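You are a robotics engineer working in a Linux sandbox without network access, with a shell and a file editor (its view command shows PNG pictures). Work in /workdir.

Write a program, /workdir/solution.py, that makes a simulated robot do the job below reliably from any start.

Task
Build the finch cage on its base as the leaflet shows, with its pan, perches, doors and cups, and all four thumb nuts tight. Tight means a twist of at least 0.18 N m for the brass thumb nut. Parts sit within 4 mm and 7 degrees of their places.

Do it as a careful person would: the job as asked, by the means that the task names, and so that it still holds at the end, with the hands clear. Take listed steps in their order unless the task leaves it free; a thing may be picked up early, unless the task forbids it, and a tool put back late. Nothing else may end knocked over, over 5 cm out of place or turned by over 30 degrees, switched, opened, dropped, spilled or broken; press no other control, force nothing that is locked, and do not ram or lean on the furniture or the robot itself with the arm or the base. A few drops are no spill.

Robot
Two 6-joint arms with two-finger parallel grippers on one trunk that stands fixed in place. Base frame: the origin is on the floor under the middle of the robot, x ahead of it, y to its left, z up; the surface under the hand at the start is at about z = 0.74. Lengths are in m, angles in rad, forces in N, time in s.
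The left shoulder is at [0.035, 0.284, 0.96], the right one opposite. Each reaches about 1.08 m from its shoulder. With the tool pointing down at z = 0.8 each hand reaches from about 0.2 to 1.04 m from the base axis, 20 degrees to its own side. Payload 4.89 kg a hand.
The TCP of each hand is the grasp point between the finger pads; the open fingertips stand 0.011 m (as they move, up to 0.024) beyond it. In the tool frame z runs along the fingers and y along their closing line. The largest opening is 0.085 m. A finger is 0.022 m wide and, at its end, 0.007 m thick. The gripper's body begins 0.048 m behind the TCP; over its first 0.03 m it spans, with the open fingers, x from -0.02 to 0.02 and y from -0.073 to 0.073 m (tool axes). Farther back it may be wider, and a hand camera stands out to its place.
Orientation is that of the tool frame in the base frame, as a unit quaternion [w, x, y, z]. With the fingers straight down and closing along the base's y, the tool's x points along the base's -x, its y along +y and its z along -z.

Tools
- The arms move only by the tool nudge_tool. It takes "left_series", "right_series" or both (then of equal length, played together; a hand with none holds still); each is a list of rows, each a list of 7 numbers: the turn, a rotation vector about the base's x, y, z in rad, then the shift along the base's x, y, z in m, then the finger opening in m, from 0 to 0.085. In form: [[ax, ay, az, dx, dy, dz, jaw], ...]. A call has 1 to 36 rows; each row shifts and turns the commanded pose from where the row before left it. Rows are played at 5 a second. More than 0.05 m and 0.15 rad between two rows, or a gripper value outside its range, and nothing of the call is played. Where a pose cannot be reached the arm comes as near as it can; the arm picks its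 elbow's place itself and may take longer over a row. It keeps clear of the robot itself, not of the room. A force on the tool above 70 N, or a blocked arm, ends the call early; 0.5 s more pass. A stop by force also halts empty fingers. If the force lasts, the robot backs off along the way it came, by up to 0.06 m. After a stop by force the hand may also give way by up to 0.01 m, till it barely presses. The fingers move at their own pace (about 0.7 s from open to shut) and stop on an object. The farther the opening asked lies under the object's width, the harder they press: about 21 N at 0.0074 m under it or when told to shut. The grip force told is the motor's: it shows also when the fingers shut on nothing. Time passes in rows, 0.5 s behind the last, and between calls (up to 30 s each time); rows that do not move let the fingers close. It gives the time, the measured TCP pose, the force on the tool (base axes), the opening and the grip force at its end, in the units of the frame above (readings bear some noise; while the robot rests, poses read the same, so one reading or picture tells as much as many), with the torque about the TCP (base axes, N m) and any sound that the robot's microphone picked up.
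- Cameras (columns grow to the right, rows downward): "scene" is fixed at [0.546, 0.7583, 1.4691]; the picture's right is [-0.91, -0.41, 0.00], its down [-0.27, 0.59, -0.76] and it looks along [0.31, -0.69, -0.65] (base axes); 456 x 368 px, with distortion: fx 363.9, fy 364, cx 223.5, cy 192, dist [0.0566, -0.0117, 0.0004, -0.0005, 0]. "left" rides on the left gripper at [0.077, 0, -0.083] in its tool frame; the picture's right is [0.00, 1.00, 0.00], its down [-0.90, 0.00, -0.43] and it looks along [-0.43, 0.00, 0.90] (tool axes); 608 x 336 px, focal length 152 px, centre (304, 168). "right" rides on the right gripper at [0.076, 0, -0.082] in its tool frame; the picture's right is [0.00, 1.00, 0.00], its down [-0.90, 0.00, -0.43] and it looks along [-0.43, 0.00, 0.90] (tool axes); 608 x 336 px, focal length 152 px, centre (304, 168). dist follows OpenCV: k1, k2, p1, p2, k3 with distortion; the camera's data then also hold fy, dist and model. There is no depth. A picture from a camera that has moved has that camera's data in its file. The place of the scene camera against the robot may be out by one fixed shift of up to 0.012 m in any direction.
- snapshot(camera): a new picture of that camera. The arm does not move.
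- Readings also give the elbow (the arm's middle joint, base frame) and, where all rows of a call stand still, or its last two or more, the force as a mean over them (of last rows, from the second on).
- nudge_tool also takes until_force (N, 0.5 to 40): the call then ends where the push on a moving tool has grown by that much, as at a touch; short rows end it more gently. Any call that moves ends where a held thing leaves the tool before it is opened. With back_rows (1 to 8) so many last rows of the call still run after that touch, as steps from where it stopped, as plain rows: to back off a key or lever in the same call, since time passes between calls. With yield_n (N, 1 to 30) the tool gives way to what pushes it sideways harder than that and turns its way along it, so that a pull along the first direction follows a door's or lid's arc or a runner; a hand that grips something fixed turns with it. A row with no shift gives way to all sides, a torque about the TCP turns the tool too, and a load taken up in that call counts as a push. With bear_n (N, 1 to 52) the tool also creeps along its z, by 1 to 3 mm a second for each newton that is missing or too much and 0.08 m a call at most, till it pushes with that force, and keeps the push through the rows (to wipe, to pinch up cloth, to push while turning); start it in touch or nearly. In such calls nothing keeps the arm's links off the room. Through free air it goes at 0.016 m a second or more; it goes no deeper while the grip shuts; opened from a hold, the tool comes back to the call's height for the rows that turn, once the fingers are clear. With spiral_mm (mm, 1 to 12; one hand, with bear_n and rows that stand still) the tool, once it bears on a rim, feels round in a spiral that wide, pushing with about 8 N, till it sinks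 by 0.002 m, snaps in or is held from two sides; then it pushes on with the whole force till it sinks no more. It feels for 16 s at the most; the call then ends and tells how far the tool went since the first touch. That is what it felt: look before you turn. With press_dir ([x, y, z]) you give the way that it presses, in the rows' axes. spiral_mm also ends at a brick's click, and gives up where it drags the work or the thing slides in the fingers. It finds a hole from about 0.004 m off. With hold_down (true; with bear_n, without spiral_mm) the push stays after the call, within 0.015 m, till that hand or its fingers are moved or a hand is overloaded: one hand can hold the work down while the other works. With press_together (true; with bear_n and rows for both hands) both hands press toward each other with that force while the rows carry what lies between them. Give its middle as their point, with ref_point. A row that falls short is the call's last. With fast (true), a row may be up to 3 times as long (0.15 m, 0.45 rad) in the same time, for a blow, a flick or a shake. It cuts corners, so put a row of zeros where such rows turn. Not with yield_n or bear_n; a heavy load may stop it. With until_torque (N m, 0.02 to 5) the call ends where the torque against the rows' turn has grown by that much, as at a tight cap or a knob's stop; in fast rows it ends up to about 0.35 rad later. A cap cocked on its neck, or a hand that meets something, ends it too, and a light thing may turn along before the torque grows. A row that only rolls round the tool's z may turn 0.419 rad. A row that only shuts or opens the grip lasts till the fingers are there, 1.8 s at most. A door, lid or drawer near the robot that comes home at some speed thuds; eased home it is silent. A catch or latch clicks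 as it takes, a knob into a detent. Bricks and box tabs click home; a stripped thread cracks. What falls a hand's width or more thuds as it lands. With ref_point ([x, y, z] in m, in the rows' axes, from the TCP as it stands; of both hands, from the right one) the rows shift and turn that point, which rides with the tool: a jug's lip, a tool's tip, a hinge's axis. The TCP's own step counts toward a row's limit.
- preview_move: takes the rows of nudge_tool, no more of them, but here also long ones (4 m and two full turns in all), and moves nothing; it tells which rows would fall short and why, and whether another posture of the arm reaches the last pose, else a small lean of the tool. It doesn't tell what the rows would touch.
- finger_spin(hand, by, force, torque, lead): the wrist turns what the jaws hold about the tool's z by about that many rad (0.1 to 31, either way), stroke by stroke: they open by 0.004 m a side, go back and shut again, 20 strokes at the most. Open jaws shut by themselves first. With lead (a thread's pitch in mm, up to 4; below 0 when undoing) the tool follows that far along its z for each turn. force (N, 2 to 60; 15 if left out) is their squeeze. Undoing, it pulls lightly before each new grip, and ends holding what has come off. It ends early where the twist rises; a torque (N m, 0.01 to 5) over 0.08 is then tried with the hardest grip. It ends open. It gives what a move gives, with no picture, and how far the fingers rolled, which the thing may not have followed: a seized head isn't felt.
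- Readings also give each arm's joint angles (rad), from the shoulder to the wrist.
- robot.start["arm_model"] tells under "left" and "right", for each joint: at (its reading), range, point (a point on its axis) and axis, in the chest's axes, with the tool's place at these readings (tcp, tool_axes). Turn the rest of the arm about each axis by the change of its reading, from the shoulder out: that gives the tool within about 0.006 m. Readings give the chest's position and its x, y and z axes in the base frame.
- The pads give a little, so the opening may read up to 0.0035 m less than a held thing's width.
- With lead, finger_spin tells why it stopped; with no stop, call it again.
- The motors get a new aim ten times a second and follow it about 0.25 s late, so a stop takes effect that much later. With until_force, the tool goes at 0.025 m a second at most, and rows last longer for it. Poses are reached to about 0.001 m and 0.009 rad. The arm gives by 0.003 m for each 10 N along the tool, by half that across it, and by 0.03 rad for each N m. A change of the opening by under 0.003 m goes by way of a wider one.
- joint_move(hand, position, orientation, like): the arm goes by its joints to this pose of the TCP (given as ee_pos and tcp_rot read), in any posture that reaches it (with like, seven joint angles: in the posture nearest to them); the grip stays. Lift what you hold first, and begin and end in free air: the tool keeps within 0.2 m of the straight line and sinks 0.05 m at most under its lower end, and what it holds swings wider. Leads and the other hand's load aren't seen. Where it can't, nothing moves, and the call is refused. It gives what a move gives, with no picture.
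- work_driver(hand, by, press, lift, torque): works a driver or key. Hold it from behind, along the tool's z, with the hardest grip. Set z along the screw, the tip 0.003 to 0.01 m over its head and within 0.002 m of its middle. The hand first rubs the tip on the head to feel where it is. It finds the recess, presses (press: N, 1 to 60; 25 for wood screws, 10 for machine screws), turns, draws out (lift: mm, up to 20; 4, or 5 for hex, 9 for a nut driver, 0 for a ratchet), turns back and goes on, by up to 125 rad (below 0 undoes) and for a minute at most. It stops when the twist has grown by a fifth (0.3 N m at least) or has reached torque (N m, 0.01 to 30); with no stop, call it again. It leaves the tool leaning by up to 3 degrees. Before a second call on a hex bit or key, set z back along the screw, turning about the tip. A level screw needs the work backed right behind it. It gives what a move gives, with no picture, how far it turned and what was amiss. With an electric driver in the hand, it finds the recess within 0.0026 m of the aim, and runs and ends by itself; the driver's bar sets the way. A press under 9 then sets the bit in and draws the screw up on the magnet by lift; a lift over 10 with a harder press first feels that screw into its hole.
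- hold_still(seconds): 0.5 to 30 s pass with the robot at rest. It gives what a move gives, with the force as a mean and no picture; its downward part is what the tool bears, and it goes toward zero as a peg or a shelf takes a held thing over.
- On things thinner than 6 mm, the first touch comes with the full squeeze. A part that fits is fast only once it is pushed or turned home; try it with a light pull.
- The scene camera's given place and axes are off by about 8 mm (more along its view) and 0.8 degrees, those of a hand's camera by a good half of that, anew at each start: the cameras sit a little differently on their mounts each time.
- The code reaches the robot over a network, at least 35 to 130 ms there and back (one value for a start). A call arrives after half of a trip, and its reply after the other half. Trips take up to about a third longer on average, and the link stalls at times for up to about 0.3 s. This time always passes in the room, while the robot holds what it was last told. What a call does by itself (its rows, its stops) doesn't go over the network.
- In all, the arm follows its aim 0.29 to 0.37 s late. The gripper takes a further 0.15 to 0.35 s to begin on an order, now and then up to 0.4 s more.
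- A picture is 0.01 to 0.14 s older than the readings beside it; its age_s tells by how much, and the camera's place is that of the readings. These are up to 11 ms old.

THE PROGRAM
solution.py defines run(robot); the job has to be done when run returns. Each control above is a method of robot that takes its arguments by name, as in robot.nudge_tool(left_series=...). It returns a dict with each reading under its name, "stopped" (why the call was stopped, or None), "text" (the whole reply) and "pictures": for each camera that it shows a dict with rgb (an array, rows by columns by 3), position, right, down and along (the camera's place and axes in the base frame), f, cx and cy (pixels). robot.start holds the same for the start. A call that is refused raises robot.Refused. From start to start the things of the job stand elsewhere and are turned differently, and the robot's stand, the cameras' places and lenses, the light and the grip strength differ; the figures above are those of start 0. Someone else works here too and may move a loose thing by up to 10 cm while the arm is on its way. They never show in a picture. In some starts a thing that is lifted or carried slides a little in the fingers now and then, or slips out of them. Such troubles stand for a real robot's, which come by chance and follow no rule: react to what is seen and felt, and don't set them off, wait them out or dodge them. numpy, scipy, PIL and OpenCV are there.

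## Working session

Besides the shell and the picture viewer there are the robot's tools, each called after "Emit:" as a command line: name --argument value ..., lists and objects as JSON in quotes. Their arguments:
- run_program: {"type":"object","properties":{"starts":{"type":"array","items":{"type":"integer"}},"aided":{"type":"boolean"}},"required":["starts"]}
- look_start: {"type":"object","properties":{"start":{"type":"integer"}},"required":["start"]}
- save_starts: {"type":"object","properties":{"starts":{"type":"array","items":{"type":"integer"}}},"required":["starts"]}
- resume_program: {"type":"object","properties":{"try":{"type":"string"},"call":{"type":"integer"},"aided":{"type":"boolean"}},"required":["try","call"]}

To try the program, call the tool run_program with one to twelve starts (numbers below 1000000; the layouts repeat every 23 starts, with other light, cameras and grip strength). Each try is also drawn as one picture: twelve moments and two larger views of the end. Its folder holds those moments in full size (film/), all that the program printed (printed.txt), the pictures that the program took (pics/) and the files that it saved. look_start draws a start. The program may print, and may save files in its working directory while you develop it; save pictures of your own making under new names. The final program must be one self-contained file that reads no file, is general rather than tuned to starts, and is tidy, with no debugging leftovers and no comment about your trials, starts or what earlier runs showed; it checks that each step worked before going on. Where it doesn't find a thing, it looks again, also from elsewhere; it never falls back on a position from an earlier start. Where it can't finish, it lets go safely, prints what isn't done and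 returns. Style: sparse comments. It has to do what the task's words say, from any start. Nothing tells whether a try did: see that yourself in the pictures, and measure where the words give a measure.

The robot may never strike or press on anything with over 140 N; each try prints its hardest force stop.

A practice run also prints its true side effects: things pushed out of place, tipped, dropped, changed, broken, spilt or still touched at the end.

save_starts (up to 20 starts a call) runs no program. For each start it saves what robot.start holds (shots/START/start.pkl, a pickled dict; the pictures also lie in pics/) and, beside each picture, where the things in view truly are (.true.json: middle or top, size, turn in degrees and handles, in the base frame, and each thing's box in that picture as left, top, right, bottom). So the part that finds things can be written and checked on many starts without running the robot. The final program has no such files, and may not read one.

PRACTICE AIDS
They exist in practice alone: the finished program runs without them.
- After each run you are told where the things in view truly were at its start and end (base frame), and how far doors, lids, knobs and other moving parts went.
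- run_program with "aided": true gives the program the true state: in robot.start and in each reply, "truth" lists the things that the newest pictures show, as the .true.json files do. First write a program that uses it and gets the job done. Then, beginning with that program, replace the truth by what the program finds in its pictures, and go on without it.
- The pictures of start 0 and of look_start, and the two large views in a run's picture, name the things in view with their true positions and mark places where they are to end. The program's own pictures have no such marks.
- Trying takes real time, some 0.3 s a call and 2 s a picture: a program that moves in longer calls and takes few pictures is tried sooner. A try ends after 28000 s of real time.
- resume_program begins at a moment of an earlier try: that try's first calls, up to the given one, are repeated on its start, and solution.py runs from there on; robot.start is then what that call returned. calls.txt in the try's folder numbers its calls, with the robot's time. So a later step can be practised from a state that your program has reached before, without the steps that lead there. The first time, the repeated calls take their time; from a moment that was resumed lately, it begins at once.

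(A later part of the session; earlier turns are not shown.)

```bash
cd /workdir; cat src/40_parts.py src/41_grips.py src/42_kinds.py
```

```text
# ---------------------------------------------------------------- the kit
# The cage's frame lies on the work board under the middle of the base, x towards the leaflet.

TABLE, PAN_FLOOR, RECESS, RAIL, POST_TOP, ROOF_TOP, ROD_TOP = -12, 6, 29.7, 33.7, 174, 182, 191
ROD_X, ROD_Y = 65, 100
BRACKET_X, BRACKET_Z, DOOR_X, RING_Y, RING_Z = 44.5, 92.5, 45, 27, 75.5
OUTLINE, DETAIL, TELLTALE = 0, 1, 2


def fixture_shape():
    s = Shape(12)
    s.rim(48, 83, 33, trim=4)
    s.rim(83, 118, 33, trim=33)
    s.line((-245, -435, 0), (-245, 435, 0), Z, Z, weight=0.6)
    s.line((-83, -78, 23), (-83, 78, 23), -X, -X)
    for a in both(1):
        s.line((-240, a * 440, 0), (200, a * 440, 0), Z, Z, weight=0.6)
        s.line((-83, a * 83, 9), (-83, a * 83, 21), -X, -X)
        for b in both(1):
            x, y = a * ROD_X, b * ROD_Y
            s.wire((x, y, 40), (x, y, 180), radius=2.5, weight=1.5)
            s.line((a * 83, b * 91, 29), (a * 83, b * 115, 29), Z, Z)
            s.line((a * 56, b * 118, 29), (a * 80, b * 118, 29), Z, Z)
            s.solid((x - 2.5, x + 2.5), (y - 2.5, y + 2.5), (RECESS, ROD_TOP))
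            s.solid((a * 63, a * 95), (b * 98, b * 130), (0, 7))
            s.solid((-131 + a * 53, -131 + a * 68), (b * 353, b * 377), (0, 26))
            s.solid((-131 + a * 39, -109 + a * 39), (269 + b * 24, 269 + b * 39), (0, 16))
            s.solid((119 + a * 38, 143 + a * 38), (333 + b * 88, 333 + b * 103), (0, 26))
            s.solid((-137 + a * 32.5, -110 + a * 32.5), (-265 + b * 36, -265 + b * 44), (0, 17), CLEAR)
        s.solid((a * 48, a * 83), both(88), (0, RAIL))
        s.solid(both(53), (a * 83, a * 118), (0, RAIL))
        s.solid(both(83), (a * 83, a * 118), (0, RECESS))
    s.solid(both(83), both(83), (0, 8))
    s.solid((-245, 245), both(440), (-60, 0))
    s.solid((-270, 600), (-1200, 590), (-90, TABLE))
    s.solid((-520, 600), both(1200), (-200, -70), CLEAR)
    return s


def leaflet_shape():
    s = Shape(14)
    s.rim(150, 210, 0)
    s.solid(both(150), both(210), (-4, 0))
    s.solid((-150, 60), both(200), (-140, -4))
    return s


def pan_shape():
    s = Shape(8)
    s.block((-2.5, 0), both(80), (0, 22.5))
    s.block((-21, -2.5), both(11), (4, 22))
    s.wire((123.6, -72, 10.8), (123.6, 72, 10.8), radius=0.9)
    for a in both(1):
        s.wire((2, a * 78.8, 10.8), (116, a * 78.8, 10.8), radius=0.9)
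    s.solid((0, 125), both(80), (0, 12), CLEAR)
    return s


def post_shape():
    s = Shape(10)
    s.outline(both(9.8), both(9.8), (0, 144))
    s.solid(both(10), both(10), (0, 144))
    for out in (X, Y, -X, -Y):
        s.line(9.3 * out + 6 * Z, 9.3 * out + 136 * Z, out, out, kind=WIRE, radius=2.2)
    return s


def panel_shape(width, mesh_from=3):
    """A mesh panel standing on z = 0, its outer face towards +y."""
    s = Shape(9)
    x = width / 2 - 1.5
    s.wire((-x, 0, 1.5), (x, 0, 1.5), (x, 0, 136.5), (-x, 0, 136.5), (-x, 0, 1.5), radius=1.5)
    s.solid(both(width / 2), both(1.5), (0, 138), MESH)
    s.group = DETAIL
    xs = 12.7 * np.arange(-int(x / 12.7), int(x / 12.7) + 1)
    zs = [z for z in 69 + 12.7 * np.arange(-5, 6) if z > mesh_from]
    for x in xs:
        s.wire((x, 0.5, zs[0]), (x, 0.5, zs[-1]), radius=0.45, weight=0.5, count=len(zs) - 1)
    for z in zs:
        s.wire((xs[0], -0.5, z), (xs[-1], -0.5, z), radius=0.45, weight=0.5, count=len(xs) - 1)
    s.group, s.spacing = TELLTALE, 5
    return s


def back_shape(mesh_from=3):
    s = panel_shape(188, mesh_from)
    for x in both(BRACKET_X):
        s.line((x - 6, -13.7, 91.5), (x + 6, -13.7, 91.5))
        for a in both(1):
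            s.wire((x + a * 10, -2, 103.5), (x + a * 10, -13.5, 103.5), radius=0.6)
        s.solid((x - 10.5, x + 10.5), (-13.5, -1.5), (91, 104), CLEAR)
    return s


def front_shape():
    s = back_shape(mesh_from=60)
    s.spacing = 8
    for x in both(DOOR_X):
        s.wire((x - 20, 0, 11), (x + 20, 0, 11), radius=1.2)
        s.wire((x - 20, 0, 56.5), (x + 20, 0, 56.5), radius=1.2)
        for a in both(1):
            for edge in (25.9, 34.3):
                s.line((x + a * edge, 7.5, 5), (x + a * edge, 7.5, 48))
            s.solid((x + a * 25.9, x + a * 34.3), (1.5, 8), (0, 58))
    return s


def end_shape():
    s = panel_shape(118)
    s.circle(np.array([0, RING_Y, RING_Z]), 19.5, wire=0.9)
    for x in both(5):
        s.wire((x, -1.5, 61), (x, -1.5, 74), radius=0.9)
    s.solid(both(20), (1.5, 47.5), (RING_Z - 1.5, RING_Z + 1.5), CLEAR)
    return s


def door_shape():
    s = Shape(6)
    s.wire((-28.8, 0, 1.2), (28.8, 0, 1.2), (28.8, 0, 58.8), (-28.8, 0, 58.8), (-28.8, 0, 1.2), radius=1.2)
    s.solid(both(30), both(1.2), (0, 60), MESH)
    s.group = DETAIL
    for k in 9.5 * np.arange(-2.5, 3):
        s.wire((k, 0, 6.25), (k, 0, 53.75), radius=0.5, weight=0.5, count=5)
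        s.wire((-23.75, 0, 30 + k), (23.75, 0, 30 + k), radius=0.5, weight=0.5, count=5)
    s.group = TELLTALE
    s.block(both(5.9), (1.2, 21), (35.5, 52.5))
    s.spots = grid(both(4), (3, 12), (38, 50)) * MM
    return s


def perch_shape():
    s = Shape(7)
    s.bar(-61.5 * X, 61.5 * X, 5)
    s.group = TELLTALE
    for a in both(1):
        s.circle(a * 61.5 * X, 5, a * X, weight=1.5, count=10)
    s.solid(both(61.5), both(5), both(5), CLEAR)
    s.group = DETAIL
    s.wire(-58 * X, 58 * X, radius=4.8, weight=0.5)
    return s


def roof_shape():
    s = Shape(11)
    s.rim(76, 112, 7)
    s.rim(53.5, 88.5, 7)
    s.bar((0, -29, 41.5), (0, 29, 41.5), 6.7)
    s.solid(both(6.7), both(29), (35, 48))
    s.solid(both(54), both(89), (0, 5), MESH)
    s.group = DETAIL
    for a in both(1):
        s.line((a * 76, -110, 0), (a * 76, 110, 0), a * X, a * X, weight=0.5)
        s.line((-74, a * 112, 0), (74, a * 112, 0), a * Y, a * Y, weight=0.5)
        s.wire((0, a * 38, 8), (0, a * 38, 36), radius=1.3)
        s.solid((a * 53.5, a * 76), both(112), (0, 7))
        s.solid(both(54), (a * 88.5, a * 112), (0, 7))
        s.solid(both(1.5), (a * 29, a * 39.5), (5, 43), CLEAR)
        for b in both(1):
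            s.circle(np.array([a * ROD_X, b * ROD_Y, 7]), 2.9, wall=-1, count=8)
    return s


def nut_shape():
    s = Shape(3)
    s.circle(13 * Z, 13)
    s.solid(both(13), both(13), (0, 13), CLEAR)
    s.group = DETAIL
    s.circle(13 * Z, 2.5, wall=-1, count=8)
    s.circle(3 * Z, 13, -Z, weight=0.7)
    s.bar(3 * Z, 13 * Z, 13)
    s.paint(12, 4)
    s.paint(12, 12)
    return s


def cup_shape():
    s = Shape(4)
    s.circle(38 * Z, 22.3, weight=1.5)
    s.circle(38 * Z, 18.5, wall=-1)
    s.bar(22 * Z, 34 * Z, 20.3)
    s.bar(1 * Z, 17 * Z, 14.3)
    s.circle(0.3 * Z, 13.7, -Z, count=16)
    s.circle(20.3 * Z, 19.8, -Z, weight=0.5, count=16)
    s.paint(19.5, 37, 16)
    s.paint(10, 24, 6)
    s.solid(both(22), both(22), (20, 38), CLEAR)
    s.solid(both(15), both(15), (0, 20), CLEAR)
    for hx, hy in ((19, 9), (15, 15), (9, 19)):
        s.solid(both(hx), both(hy), (22, 36))
    return s


FIXTURE, LEAFLET = fixture_shape(), leaflet_shape()
LEAFLET_POSE = mm(174.6, 0, 136) @ rot(Y, -60)


# ---------------------------------------------------------------- ways to hold the parts

PAD = 11  # half the side of the square at a pad's tip
APPROACH = 0.05
GRIP = np.dtype([("tool", float, (4, 4)), ("held", float, (4, 4)), ("width", float), ("opening", float),
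                 ("cost", float), ("firm", bool), ("flat", bool)])


def pinches(point, down, closing, width, swings, best=0, cost=0, gaps=(7, 3.5), skews=(0,), floor=True, firm=True,
            flat=True):
    """Grips that come along `down`, swung about the closing line. With floor, the pads end at the
    point; without, they are centred on it. A skewed grip straightens the part as it lifts, from
    `tool` to `held`. Only firm grips serve for building; in flat ones the part cannot rock."""
    swing, flip, gap, skew = grid(swings, (0, 180), gaps, skews).T
    reach = PAD * (abs(np.sin(swing * DEG)) + abs(np.cos(swing * DEG))) * floor
    grips = np.zeros(len(swing), GRIP)
    grips["held"] = (shift((point - reach[:, None] * down) * MM) @ rot(closing, swing) @ pose(tool_axes(down, closing))
                     @ rot(Z, flip) @ mm(0, 0, PAD + 3 * (not floor) - fingertip(width * MM) / MM))
    grips["tool"] = about((point - 6 * down) * MM, rot(np.cross(down, closing), skew)) @ grips["held"]
    grips["width"], grips["opening"], grips["firm"], grips["flat"] = width * MM, (width + 2 * gap) * MM, firm, flat
    grips["cost"] = cost + ((swing - best) / 60) ** 2 + (skew / 22) ** 2 + 0.15 * (gaps[0] - gap)
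    return grips


def edge_pinches(width, height):
    grips = []
    for inward, half, length in ((-Z, height / 2, width), (Z, height / 2, width),
                                 (X, width / 2, height), (-X, width / 2, height)):
        for along in (-0.33, 0, 0.33):
            edge = height / 2 * Z - half * inward + along * length * np.cross(inward, Y)
            for depth, skews, cost in ((22, (0,), 0), (13, range(-36, 37, 12), 0.4)):
                grips.append(pinches(edge + depth * inward, inward, Y, 3, np.linspace(-90, 90, 9), gaps=(9,),
                                     cost=cost + abs(along), skews=skews, firm=inward[2] < 0))
    return grips


def pan_grips():
    return [pinches((x, 0, 2.5), -Z, Y, 24, (-15, 0, 15)) for x in (-15, -18)]


def post_grips():
    swings = [0, *range(15, 51, 5), *range(60, 136, 15)]
    return [pinches(z * Z, -Z, Y, 20, swings, best=35, cost=abs(z - 110) / 60, floor=False, firm=z > 80)
            for z in (25, 95, 110, 125, 135)] + [
        pinches((-8, 0, z), -X, Y, 20, range(-60, 46, 15), best=-45, cost=0.5, firm=z > 80) for z in (25, 95, 125)]


def bracket_grips():
    return [pinches((x, -3, 99), Y, X, 21.3, (-63, -57, -50, -40, -20, 0, 30), best=-50) for x in both(BRACKET_X)]


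def front_grips():
    return [pinches((0, 2.7, z), -Y, X, 38.2, (-30, 0, 20, 35, 45, 55, 62), best=40, gaps=(6,)) for z in (36, 42)]


def end_grips():
    return [pinches((0, 12, RING_Z), -Y, X, 40.8, range(-45, 46, 15), cost=1, firm=False, flat=False)]


def door_grips():
    knob = [pinches((0, 4, 44), -Y, closing, width, range(-60, 61, 15), best=35 * closing[0], firm=closing[0])
            for closing, width in ((X, 11.8), (Z, 17))]
    return knob + [pinches(8 * Y + 30 * Z + k * np.cross(closing, Y), Y, closing, 60, range(-90, 91, 15),
                           cost=abs(k) / 30, firm=False, flat=False) for closing in (X, Z) for k in (-15, 0, 15)]


def perch_grips():
    return [pinches((x, 0, -depth), -Z, Y, 10, range(-40, 41, 10), cost=abs(x) / 60 + (depth < 5), firm=abs(x) < 40)
            for x in (0, 15, 30, 45) for depth in (10, 3.9)]


def roof_grips():
    return [pinches(41.5 * Z, R @ -Z, R @ X, 15.6, range(-60, 61, 12), cost=(1 - R[2, 2]), floor=False, gaps=(8,),
                    flat=False) for R in rot(Y, range(0, 61, 12))[:, :3, :3]]


def nut_grips():
    return [pinches(1.8 * Z, -Z, Y, 25.6, (0, 15, 30, 40, 50))]


def cup_grips():
    return [pinches(z * Z, -Z, Y, width, swings, floor=False, firm=z > 20, cost=z < 20, flat=False)
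            for z, width, swings in ((39, 43, range(0, 106, 15)), (6, 28.6, range(90, 181, 15)))]


class Kind:
    """A sort of part. Rests are the ways it can lie: (turn, height of its middle, play in tilt and
    height, share). Twins are the turns that leave it the same, lookalikes those that only keep its
    outline. Racks are the work board's holders for it."""

    def __init__(self, name, shape, middle, rests, grips, twins=(), lookalikes=(), cue=None, racks=()):
        self.name, self.shape, self.rests, self.cue, self.racks = name, shape, rests, cue, racks
        self.middle = mm(*middle)
        self.balls = shape.balls()
        self.size = norm(self.balls[:, :3] - at(self.middle)).max()
        self.twins, self.lookalikes = (about(at(self.middle), np.array([np.eye(4), *turns]))
                                       for turns in (twins, lookalikes))
        levers = norm(np.cross(np.eye(3)[:, None], self.balls[:, :3] - at(self.middle))).max(1)
        self.play = np.r_[1, 1, 1, np.minimum(0.06 / levers, 3)]  # mm and degrees that move it about a mm
        self.wobble = 1 if rests[0][2] else 0.1
        groups = [OUTLINE] if len(lookalikes) else [OUTLINE, TELLTALE]
        self.outline = thinned(shape.marks[np.isin(shape.marks[:, 15], groups)], 48)
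        self.grips, itself = np.concatenate(grips), Solids([(shape.boxes, np.eye(4))])
        for distance in (0, 0.012, 0.025):
            gaps = itself.gaps(gripper_balls(backed(self.grips["tool"], distance), self.grips["opening"]))
            self.grips = self.grips[spare_room(gaps) > 0]

    def centre(self, T):
        return at(T @ self.middle)

    def points(self, T):
        return carry(T, thinned(self.shape.marks, 24)[:, :3])

    def resting(self, cage, xy, random):
        """Random ways to lie with the middle over these points."""
        turns, *numbers = zip(*self.rests)
        height, tilt, play, share = np.array(numbers, float)
        pick = random.choice(len(share), len(xy), p=share / share.sum())
        a, b, c, d = random.uniform(-1, 1, (4, len(xy)))
        tipped = rot(Z, 180 * a) @ rot(X, tilt[pick] * b) @ rot(Z, 180 * c) @ np.array(turns)[pick]
        return shift(ground(cage, xy, height[pick] + play[pick] * d)) @ tipped @ inv(self.middle)


def spare_room(gaps, reserve=1):
    """From the gaps of a hand's balls: the room around it, or 0 where it does not fit."""
    pads, rest = gaps[..., :PAD_BALLS].min(-1), gaps[..., PAD_BALLS:].min(-1)
    return np.where((pads > 0.002 * (reserve - 0.9)) & (rest > 0.0005 + 0.0025 * reserve), rest, 0)


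LEVEL, FACE_DOWN, FACE_UP = np.eye(4), rot(X, -90), rot(X, 90)
FLIPS = [rot(axis, 180) for axis in (X, Y, Z)]
ALL_ROUND = range(15, 360, 15)
PANEL_RESTS = [(LEVEL, 69, 5, 0, 1), (FACE_DOWN, 16, 16, 10, 2)]
CUP_RESTS = [(LEVEL, 19, 0, 0, 1), (rot(X, 73), 19, 3, 2, 4), (FLIPS[0], 19, 0, 0, 0.5)]

PAN = Kind("pan", pan_shape(), (52, 0, 11), [(LEVEL, 11, 0, 0, 1)], pan_grips())
POST = Kind("post", post_shape(), (0, 0, 72), [(LEVEL, 72, 0, 0, 1), (FACE_DOWN, 10, 0, 0, 1)], post_grips(),
            twins=rot(Z, [90, 180, 270]))
BACK = Kind("back", back_shape(), (0, 0, 69), PANEL_RESTS, bracket_grips() + edge_pinches(188, 138),
            lookalikes=FLIPS, cue="mesh", racks=[mm(169.5, 333, 0) @ rot(Z, -90) @ rot(X, 2)])
FRONT = Kind("front", front_shape(), (0, 0, 69), PANEL_RESTS, front_grips() + bracket_grips() + edge_pinches(188, 138),
             lookalikes=FLIPS, cue="mesh", racks=[mm(95, 333, 0) @ rot(Z, 90) @ rot(X, -2)])
END = Kind("end", end_shape(), (0, 0, 69),
           [(FACE_DOWN, 40, 44, 12, 6), (rot(X, -58), 38, 2, 3, 1), (rot(X, -50), 45, 2, 3, 1),
            (FACE_UP, 10, 12, 9, 1), (LEVEL, 69, 8, 1, 1)],
           end_grips() + edge_pinches(118, 138), lookalikes=FLIPS, cue="mesh",
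           racks=[mm(-131, 365 * s, 0) @ rot(Z, 90 - 90 * s) for s in both(1)])
DOOR = Kind("door", door_shape(), (0, 0, 30),
            [(FACE_DOWN, 21, 1, 1, 2), (rot(X, -60), 16, 2, 1, 2), (FACE_DOWN, 18, 50, 8, 5),
             (FACE_UP, 2, 1, 1, 1), (LEVEL, 30, 5, 1, 1)], door_grips(),
            lookalikes=[a @ b for a in (LEVEL, FLIPS[2]) for b in rot(Y, [0, 90, 180, 270])][1:], cue="red")
PERCH = Kind("perch", perch_shape(), (0, 0, 0), [(LEVEL, 5, 0, 0, 1), (LEVEL, 17, 0, 0, 1)], perch_grips(),
             twins=[a @ b for a in (LEVEL, FLIPS[2]) for b in rot(X, [0, *ALL_ROUND])][1:],
             racks=[mm(x, -265, 17) @ rot(Z, 90) for x in (-156, -91)])
ROOF = Kind("roof", roof_shape(), (0, 0, 7), [(LEVEL, 7, 0, 0, 2), (LEVEL, 14, 5, 6, 1)], roof_grips(),
            twins=FLIPS[2:], cue="mesh")
NUT = Kind("thumb nut", nut_shape(), (0, 0, 8), [(LEVEL, 8, 0, 0, 1)], nut_grips(), rot(Z, ALL_ROUND), cue="yellow")
SEED_CUP = Kind("yellow cup", cup_shape(), (0, 0, 19), CUP_RESTS, cup_grips(), rot(Z, ALL_ROUND), cue="yellow")
WATER_CUP = Kind("blue cup", cup_shape(), (0, 0, 19), CUP_RESTS, cup_grips(), rot(Z, ALL_ROUND), cue="blue")
KIT = {PAN: 1, POST: 4, FRONT: 1, BACK: 1, PERCH: 2, ROOF: 1, DOOR: 2, END: 2, SEED_CUP: 1, WATER_CUP: 1, NUT: 4}


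class Part:
    def __init__(self, kind):
        self.kind, self.T, self.built = kind, None, False
        self.fell_from = None
        self.misses = []  # tool poses at which taking it failed


class Seat:
    """A part's place in the cage's frame. The part goes in along `way` over `run` mm, from up to
    `slop` mm beside its line, and is surely caught after `catch` mm. It waits at `hover` before the mouth.
    A nut then still stands proud by its `thread`."""

    def __init__(self, name, kind, T, run, slop, catch=10, way=-Z, hover=(0, 0, 22), host=None, thread=0):
        self.name, self.kind, self.T, self.way, self.host = name, kind, T, way, host
        self.run, self.slop, self.catch = run * MM, slop * MM, catch * MM
        self.hover = np.array(hover) * MM - self.run * way
        self.thread = self.proud = thread * MM
        self.part, self.done = None, False

    def vacate(self):
        part, self.part, self.proud = self.part, None, self.thread
        part.built, part.fell_from = False, part.kind.centre(part.T)


def leaflet():
    """The steps in their order, each a list of seats that may be filled in any order."""
    def pair(name, kind, place, *entry, **more):
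        return [Seat(name.format(side), kind, place(s), *entry, **more) for side, s in SIDES.items()]

    rows, wall = (("rear", ROD_X), ("front", -ROD_X)), POST_TOP - RAIL
    front = Seat("front", FRONT, mm(-ROD_X, 0, RAIL) @ rot(Z, 90), wall, 1.5, hover=(0, 0, 30))
    return [
        [Seat("pan", PAN, mm(-83, 0, PAN_FLOOR + 1.3), 125, 1.5, 14, way=unit(X - 0.022 * Z), hover=(-12, 0, 15))],
        *[pair(row + " {} post", POST, lambda s: mm(x, s * ROD_Y, RECESS), ROD_TOP - RECESS, 1.5, 16) for row, x in rows],
        [Seat("back", BACK, mm(ROD_X, 0, RAIL) @ rot(Z, -90), wall, 1.5, hover=(-8, 0, 30))],
        [front],
        pair("{} end", END, lambda s: mm(0, s * ROD_Y, RAIL) @ rot(Z, 90 - 90 * s), wall, 1.5, hover=(0, 0, 30)),
        pair("{} perch", PERCH, lambda s: mm(0, s * BRACKET_X, RAIL + BRACKET_Z + 5), 46, 1.5, 12),
        pair("{} door", DOOR, lambda s: front.T @ mm(s * DOOR_X, 4.2, 0), 58, 1, 14, hover=(-15, 0, 10), host=front),
        [Seat("roof", ROOF, mm(0, 0, POST_TOP), ROD_TOP - POST_TOP, 1.2)],
        *[pair(row + " {} thumb nut", NUT, lambda s: mm(x, s * ROD_Y, ROOF_TOP), 3, 1, 1.4, thread=6)
          for row, x in rows],
        *[[Seat(kind.name, kind, mm(0, s * (ROD_Y + RING_Y), 89), 21, 2.5, hover=(0, 22 * s, 10))]
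          for kind, s in ((SEED_CUP, 1), (WATER_CUP, -1))]]
```

```bash
cd /workdir; cat src/60_scout.py src/70_handle.py
```

```text
# ---------------------------------------------------------------- looking around

LOOKOUTS = [(760, 220, 1090, 20, 0, 0), (660, 300, 1120, 30, -15, 0), (800, 300, 1130, 25, -30, 0)]
# The left camera's places in the cage's frame, with the tool's lean, heading and roll.
TOUR = [(-220, 200, 260, 0, 0, 0), (-220, 160, 195, 55, -15, 0), (-200, 0, 215, 45, -10, 0),
        (-130, 20, 300, 10, -20, -70), (-60, 220, 270, 35, -60, -25), (-60, 130, 320, 25, -20, 75),
        (20, 290, 280, 35, 0, 0), (-20, 480, 265, 25, 0, 0), (-130, 430, 270, 5, 0, 0),
        (-235, 500, 265, 0, 0, 0), (-170, 330, 280, 0, 0, 80)]


class Scout(Rig):
    """Finds the base and keeps track of the loose parts."""

    def survey(self):
        views = [self.snap(hand) for hand in self.hands]
        for x, y, z, *angles in LOOKOUTS:
            for hand in self.hands:
                self.go(hand, mirrored(mm(x, y, z) @ leaning(*angles), hand.side))
                views.append(self.snap(hand))
            cage, score = find_base(views, self.random)
            log("base", score, at(cage) * 1e3)  #D
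            if score > LIKELY:
                break
        else:
            raise Trouble("the cage's base is not to be seen")
        self.cage = cage
        views += self.tour()
        if agreement(views, FIXTURE, calibrate(views, cage, 0.6, (5, 3, 2))) < SURE:
            cage, _ = find_base(views, self.random)
        self.cage = calibrate(views, calibrate(views, cage, 0.6, (3, 2)), 0.3, (2, 1.5))
        log("cage", at(self.cage) * 1e3, rotvec(self.cage) * 1e3, agreement(views, FIXTURE, self.cage))  #D
        learn_board_colour(views, self.cage)
        if self.take_stock(views) < SURE:
            self.take_stock(views + self.tour(0.03))
        self.unseen = []

    def tour(self, scatter=0):
        views = []
        for hand in self.hands:
            self.park(hand.other)
            for x, y, z, *angles in TOUR:
                tool = self.cage @ mirrored(mm(x, y, z) @ leaning(*angles) @ shift(-at(CAMERA)), hand.side)
                tools = shift(self.random.normal(0, scatter, 3) * (1, 1, 0) - np.outer(range(4), 0.03 * X)) @ tool
                free = np.isfinite(hand.strain(tools)) & (self.world(hand).gaps(hand.balls(tools)).min(1) > 0.012)
                if free.any():
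                    self.go(hand, tools[free][0])
                    views.append(self.snap(hand))
        return views

    def take_stock(self, views):
        """Finds all the parts in these pictures. Gives the score of the most doubtful one."""
        scores = dict.fromkeys(self.parts, 0)
        for part in self.parts:
            part.T = None
        for kind in KIT:
            for find in (in_racks, functools.partial(search, random=self.random)):
                missing = [part for part in self.parts if part.kind is kind and part.T is None]
                found = find(views, kind, self.cage, self.placed()) if missing else []
                found and log("stock", kind.name, *[show(self, kind, *f) for f in found[:KIT[kind] + 1]])  #D
                for (score, T), part in zip(found, missing):
                    scores[part], part.T = score, T if score > LIKELY else None
        return min(scores.values())

    def leads(self, part):
        """Yields poses (or None) and points at which to look for a loose part, likeliest first."""
        kind, last, fell_from = part.kind, part.T, part.fell_from
        part.fell_from = None
        if last is not None:
            yield last, kind.centre(last)
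            yield None, kind.centre(last)
        elif fell_from is not None:
            yield None, ground(self.cage, carry(inv(self.cage), fell_from[None])[:, :2], 10)[0]
        part.T = None
        found = search(self.tour(0.02), kind, self.cage, self.placed(), self.random)
        log("tour", *[show(self, kind, *f) for f in found[:4]])  #D
        for _, T in found[:3]:
            yield T, kind.centre(T)

    def locate(self, part):
        """Finds a loose part, and finds it again there in fresh pictures, which it gives."""
        kind, placed = part.kind, self.placed(part)
        for guess, near in self.leads(part):
            for least in (LIKELY, SURE, SURE):
                part.T = guess
                around = carry(shift(near), at(rot(Z, range(0, 360, 30)) @ mm(90, 0, 0)))
                views = self.look(around, 3) if guess is None else self.look(kind.points(guess), 2)
                score, T = (0, None) if guess is None else settle(views, kind, guess, placed, 2)
                log("track", kind.name, show(self, kind, score, T))  #D
                doubtful = score < SURE + 0.1 or kind in (DOOR, END)
                found = search(views, kind, self.cage, placed, self.random, near) if doubtful else []
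                found and log("near", *[show(self, kind, *f) for f in found[:2]])  #D
                if found and found[0][0] > score + 0.03:
                    score, T = found[0]
                if guess is not None and score > SURE - 0.06 and norm(kind.centre(T) - near) < 0.008:
                    part.T = T
                    return views
                if score < least:
                    break
                guess, near = T, kind.centre(T)
        part.T = None
        raise Trouble(f"the {kind.name} is not to be found")

    def confirm(self, hand, part, views):
        """A last look from where the hand starts for the part."""
        view, placed = self.snap(hand), self.placed(part)
        before = credit(views, part.kind, part.T, placed)
        part.T = settle([*views, view], part.kind, part.T, placed, 1)[1]
        visible = len(shown(view, part.kind.shape, part.T, placed)) > 0.3 * len(part.kind.shape.marks)
        log("confirm", before, visible, show(self, part.kind, credit([view], part.kind, part.T, placed), part.T))  #D
        if visible and credit([view], part.kind, part.T, placed) < 0.5 * before:
            raise Trouble(f"the {part.kind.name} is no longer where it was")

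    def measure(self, hand, views):
        """Updates how the part sits in the fingers. That it has slid is believed only on good evidence."""
        log_measure(self, hand, views)  #D
        kind, T, placed = hand.held.kind, hand.T @ hand.anchor, self.placed()
        pivot = backed(hand.T, PAD * MM - fingertip(hand.width))
        rock = 0.1 if hand.hold["flat"] else 2
        snug, loose = np.array([0.3, 0.1, 0.3, rock, 0.2 + rock, rock]), np.array([2, 0.02, 2, rock, 3, rock])
        score, best = fit(views, kind, T, placed, snug, pivot, 3)
        first = score  #D
        poses = pivot @ twist(self.random.normal(size=(2000, 6)) * 3 * loose * MM_DEG) @ inv(pivot) @ T
        starts = [hand.T @ hand.grip, *poses[np.argsort(-likeness(views, kind.outline, poses, 4))[:4]]]
        rival, U = max((fit(views, kind, U, placed, loose, pivot, 5) for U in starts), key=lambda f: f[0])
        if rival > max(score + 0.06, SURE - 0.06):
            best, hand.anchor = U, inv(hand.T) @ U
        log("inhand", len(views), first, show_slip(pivot, T, best), "SLID" if best is U else "", rival, show_slip(pivot, T, U), show(self, kind, 0, best)[4:])  #D
        hand.grip = inv(hand.T) @ best

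    def follow_base(self, views):
        """Notices if the work board has been shifted."""
        placed = [(p.kind.shape.boxes, p.T) for p in self.parts if p.built]
        fits = [refine(views, FIXTURE, self.cage, (2, 2, 0.02, 0.01, 0.01, 0.3), reaches, placed, self.cage)
                for reaches in ((2, 1.5), (12, 8, 5, 3, 2, 1.5))]
        before, *scores = (agreement(views, FIXTURE, T, placed) for T in (self.cage, *fits))
        log("base", before, max(scores), (at(fits[np.argmax(scores)]) - at(self.cage)) * 1e3)  #D
        if max(scores) > max(before + 0.1, SURE):
            change = fits[np.argmax(scores)] @ inv(self.cage)
            self.cage = change @ self.cage
            for part in self.parts:
                part.T = None if part.T is None else change @ part.T

    def watch(self, hand, poses):
        """Sends the other hand to look at the held part along the closing line, out of the way of these poses."""
        points = hand.held.kind.points(hand.T @ hand.grip)
        self.aim(hand.other, points, points.mean(0) + hand.T[:3, [0, 2]].T, np.array([hand.T, *poses]))

    def snap_both(self):
        return [self.snap(hand) for hand in self.hands]


# ---------------------------------------------------------------- handling

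SQUEEZE, RELEASE = 0.012, 0.011
RELAY_COST, FAR_SEAT_COST = 5, 0.8
MEETING_POINTS = np.array([(-185, 0, 130), (-175, 0, 210), (-160, 0, 300)]) * MM
MEETING_TURNS = leaning(*grid((10, 35, 60, 85, 105), range(-120, 31, 25), range(0, 360, 30)).T)


def stages_to_take(T, grips):
    return [(T, grips["opening"]), (T, grips["width"]), (backed(T, APPROACH / 2), grips["opening"]),
            (backed(T, APPROACH), grips["opening"])]


def stages_to_leave(T, width):
    return [(T, width), *[(backed(T, share * APPROACH), width + RELEASE) for share in (0, 0.5, 1)]]


class Handler(Scout):
    """Gets a part into a hand in such a way that it can be built in."""

    def target(self, seat):
        return (seat.host.part.T @ inv(seat.host.T) if seat.host else self.cage) @ seat.T @ shift(seat.proud * Z)

    def berths(self, hand, part, seat, tools, widths, reserve=1):
        """The cost of building the part in, for each tool pose on it and each of its twins."""
        T, width, R = self.target(seat) @ part.kind.twins @ tools[:, None], widths[:, None], self.cage[:3, :3]
        stages = stages_to_leave(T, width) + [(shift(R @ seat.hover) @ T, width)]
        stages += [(shift(-run * R @ seat.way) @ T, width) for run in np.arange(seat.run + 0.004, 0.01, -0.03)]
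        if part.kind is NUT:
            stages += [(about(at(self.target(seat)), rot(Z, -angle)) @ T, width + RELEASE) for angle in (30, 60)]
        return hand.effort(stages, self.world(hand, part, other_at=hand.other.rest), reserve)

    def building_costs(self, part, seats):
        """For each hand, the cost of building the part in with each of its grips."""
        grips = part.kind.grips
        firm = grips[grips["firm"]]
        costs = {hand: np.full(len(grips), np.inf) for hand in self.hands}
        for hand in self.hands:
            costs[hand][grips["firm"]] = np.min([self.berths(hand, part, seat, firm["held"], firm["width"]).min(1)
                                                 + FAR_SEAT_COST * k for k, seat in enumerate(seats)], 0)
        return costs

    def meetings(self, giver, part, hold, width, wishes):
        """Yields ways for the other hand to take the part: the giver's pose, a grip and a twin."""
        kind, taker = part.kind, giver.other
        grips = kind.grips
        straight = apart(grips["tool"], grips["held"])[1] < 0.01
        index, twin = np.nonzero(np.outer(straight & np.isfinite(wishes), np.ones(len(kind.twins))))
        cost, tools = (wishes + grips["cost"])[index], hold @ kind.twins[twin] @ grips["tool"][index]
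        if not len(index):
            return
        fingers = Solids([], [gripper_balls(T, jaw) for T, jaw in stages_to_leave(np.eye(4), width)[:3]])
        room = np.min([fingers.gaps(gripper_balls(T, jaws)).min(1) for T, jaws in stages_to_take(tools, grips[index])], 0)
        cost = np.where(room > 0.005, cost + 0.012 / np.maximum(room, 0.005), np.inf)
        world = Solids(self.placed(part))
        places = shift(carry(self.cage, MEETING_POINTS))[:, None] @ mirrored(MEETING_TURNS, giver.side)
        places = np.array([giver.T, *places.reshape(-1, 4, 4) @ shift(-kind.centre(hold))])
        ease = giver.effort(stages_to_leave(places, width)[1::2], world) + 3 * places[:, 2, 3]
        ease[world.gaps(moved_balls(places @ hold, thinned(kind.balls, 50))).min(1) < 0.025] = np.inf
        ease[0] += -1 if giver.held and cdist(at(places[:1]), at(places[1:])).min() < 0.005 else np.inf
        places, ease = places[np.isfinite(ease)], ease[np.isfinite(ease)]
        for batch in np.array_split(np.argsort(cost)[:min(np.isfinite(cost).sum(), 90)], 3):
            total = cost[batch, None] + ease + taker.strain(places @ tools[batch, None])
            for row in np.argsort(total.min(1, initial=np.inf)):
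                k, best = batch[row], np.argsort(total[row])[:20]
                stages = stages_to_take(places[best] @ tools[k], grips[index[k]])
                fits = np.isfinite(total[row, best] + taker.effort(stages, world))
                for place in places[best[fits]]:
                    if arms_apart(giver, place, taker, place @ tools[k]):
                        yield place, grips[index[k]], kind.twins[twin[k]]
                        break

    def relay(self, giver, part, hold, width, costs, passes):
        """The first of so many hand-overs that end in a grip fit for building, or None."""
        if passes == 1:
            return next(self.meetings(giver, part, hold, width, costs[giver.other]), None)
        ways = self.meetings(giver, part, hold, width, self.random.uniform(0, 0.5, len(part.kind.grips)))
        for place, grip, twin in itertools.islice(ways, 8):
            if self.relay(giver.other, part, inv(grip["held"]), grip["width"], costs, 1):
                return place, grip, twin
        return None

    def plan_pick(self, part, costs):
        """The cost, hand, grip and twin with which to pick a loose part up, or None."""
        grips, options = part.kind.grips, []
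        T = part.T @ part.kind.twins @ grips["tool"][:, None]
        stages = stages_to_take(T, grips[:, None]) + [(shift(0.04 * Z) @ T, grips["width"][:, None])]
        for hand in self.hands:
            cost = hand.effort(stages, self.world(hand, part, other_at=hand.other.rest)) + grips["cost"][:, None]
            for miss in part.misses:
                dist, angle = apart(T, miss)
                cost += 1.5 * np.exp(-dist / 0.02 - angle / 0.5)
            total = cost.min(1) + np.minimum(costs[hand], RELAY_COST)
            options += [(total[k], hand, k, cost[k].argmin()) for k in np.flatnonzero(np.isfinite(total))]
        options.sort(key=lambda option: option[0])
        for passes, count in ((1, 8), (2, 3)):
            for rank, (cost, hand, k, twin) in enumerate(options):
                if np.isfinite(costs[hand][k]) or rank < count and self.relay(
                        hand, part, inv(grips[k]["held"]), grips[k]["width"], costs, passes):
                    return cost, hand, grips[k], part.kind.twins[twin]
        return None

    def close_on(self, hand, part, tool, grip):
        """From just before it, takes hold of the part; backs off if that fails."""
        start = hand.T
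        self.feel(hand, tool, 4, 0.005)
        if apart(hand.T, tool)[0] < 0.003:
            self.set_jaw(hand, grip["width"] - SQUEEZE)
            leeway = 0.004 + 0.03 * apart(grip["tool"], grip["held"])[1]
            if feels_like(hand.width, grip["width"]) and hand.width < grip["width"] + leeway:
                off = inv(hand.T) @ tool
                hand.held, hand.hold = part, grip
                hand.grip = hand.anchor = twist(np.r_[at(off) * (1, 0, 1), rotvec(off) * Y]) @ inv(grip["held"])
                return
            self.set_jaw(hand, grip["opening"])
        part.misses.append(tool)
        self.slide(hand, start, 0.01)
        raise Trouble(f"the fingers did not get hold of the {part.kind.name}")

    def let_go(self, hand):
        hand.held = None
        self.set_jaw(hand, hand.width + RELEASE)
        self.slide(hand, backed(hand.T, APPROACH), 0.012)

    def pick_up(self, seats):
        loose = [part for part in self.parts if part.kind is seats[0].kind and not part.built]
        part = min(loose, key=lambda p: (p.fell_from is None, p.T is None, len(p.misses) // 2,
                                         0 if p.T is None else norm(at(p.T) - at(self.target(seats[0])))))
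        views = self.locate(part)
        seats.sort(key=lambda seat: norm(at(part.T) - at(self.target(seat))))
        plan = self.plan_pick(part, self.building_costs(part, seats))
        if plan is None:
            part.misses += [np.eye(4)] * 2
            raise Trouble(f"no hand can get at the {part.kind.name}")
        _, hand, grip, twin = plan
        log("pick", part.kind.name, hand.name, plan[0], show_grip(self, grip, part.T @ twin))  #D
        self.park(hand.other)
        self.go(hand, backed(part.T @ twin @ grip["tool"], APPROACH), grip["opening"])
        self.confirm(hand, part, views)
        self.close_on(hand, part, part.T @ twin @ grip["tool"], grip)
        lifts = shift(np.arange(0.04, 0.19, 0.02)[:, None] * Z) @ hand.T
        room = self.world(hand).gaps(hand.balls(lifts), 0.012).min(1)
        self.slide(hand, lifts[np.where(np.isfinite(hand.strain(lifts)), room, -1).argmax()], 0.008)
        self.measure(hand, [self.snap(hand)])
        return hand

    def hand_over(self, giver, seats):
        part, taker = giver.held, giver.other
        costs = self.building_costs(part, seats)
        for attempt in range(3):
            plan = (self.relay(giver, part, giver.grip, giver.width, costs, 1)
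                    or self.relay(giver, part, giver.grip, giver.width, costs, 2))
            if plan is None:
                self.set_down(giver)
                raise Trouble(f"the {part.kind.name} could not be passed on")
            place, grip, twin = plan
            log("meet", at(inv(self.cage) @ place) * 1e3, place[:3, 2], show_grip(self, grip, place @ giver.grip @ twin))  #D
            if attempt and np.allclose(place, giver.T):
                break
            self.park(taker)
            self.go(giver, place)
            self.watch(giver, [])
            views = self.snap_both()
            self.measure(giver, views)
        self.go(taker, backed(giver.T @ giver.grip @ twin @ grip["tool"], APPROACH), grip["opening"])
        self.measure(giver, [*views, self.snap(taker)])
        self.close_on(taker, part, giver.T @ giver.grip @ twin @ grip["tool"], grip)
        self.let_go(giver)
        self.measure(taker, self.snap_both())
        self.park(giver)
        return taker

    def set_down(self, hand):
        """Lays the held part on a free patch of the work board."""
        part, world = hand.held, self.world(hand)
        spots = part.kind.resting(self.cage, self.random.uniform((-0.21, -0.4), (0.1, 0.4), (1500, 2)), self.random)
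        spots = spots @ self.random.choice(part.kind.twins, len(spots))
        lowest = carry(inv(self.cage) @ spots, part.kind.balls[:, :3])[..., 2].min(1)
        tools = shift((0.003 - lowest)[:, None] * Z) @ spots @ inv(hand.grip)
        above = shift(0.035 * Z) @ tools
        cost = hand.effort(stages_to_leave(tools, hand.width) + [(above, hand.width)], world)
        cost += 30 * part.kind.centre(tools @ hand.grip)[:, 2] - spots[:, 2, 2]
        cost[world.gaps(moved_balls(above @ hand.grip, part.kind.balls), 0.04).min(1) < 0.033] = np.inf
        if np.isfinite(cost.min()):
            self.go(hand, above[cost.argmin()])
        self.feel(hand, shift(-0.3 * Z) @ hand.T, 3, 0.005)
        part.T, part.fell_from = None, part.kind.centre(hand.T @ hand.grip)
        self.let_go(hand)


def arms_apart(one, T, other, U):
    a, b = (h.body(backed(V, np.array([0, APPROACH])), 0.05) for h, V in ((one, T), (other, U)))
    pairs = ((a[:, -len(ARM_RADII):], b), (b[:, -len(ARM_RADII):], a))
    return all(Solids([], body).gaps(arm).min() > 0.025 for arm, body in pairs)
```

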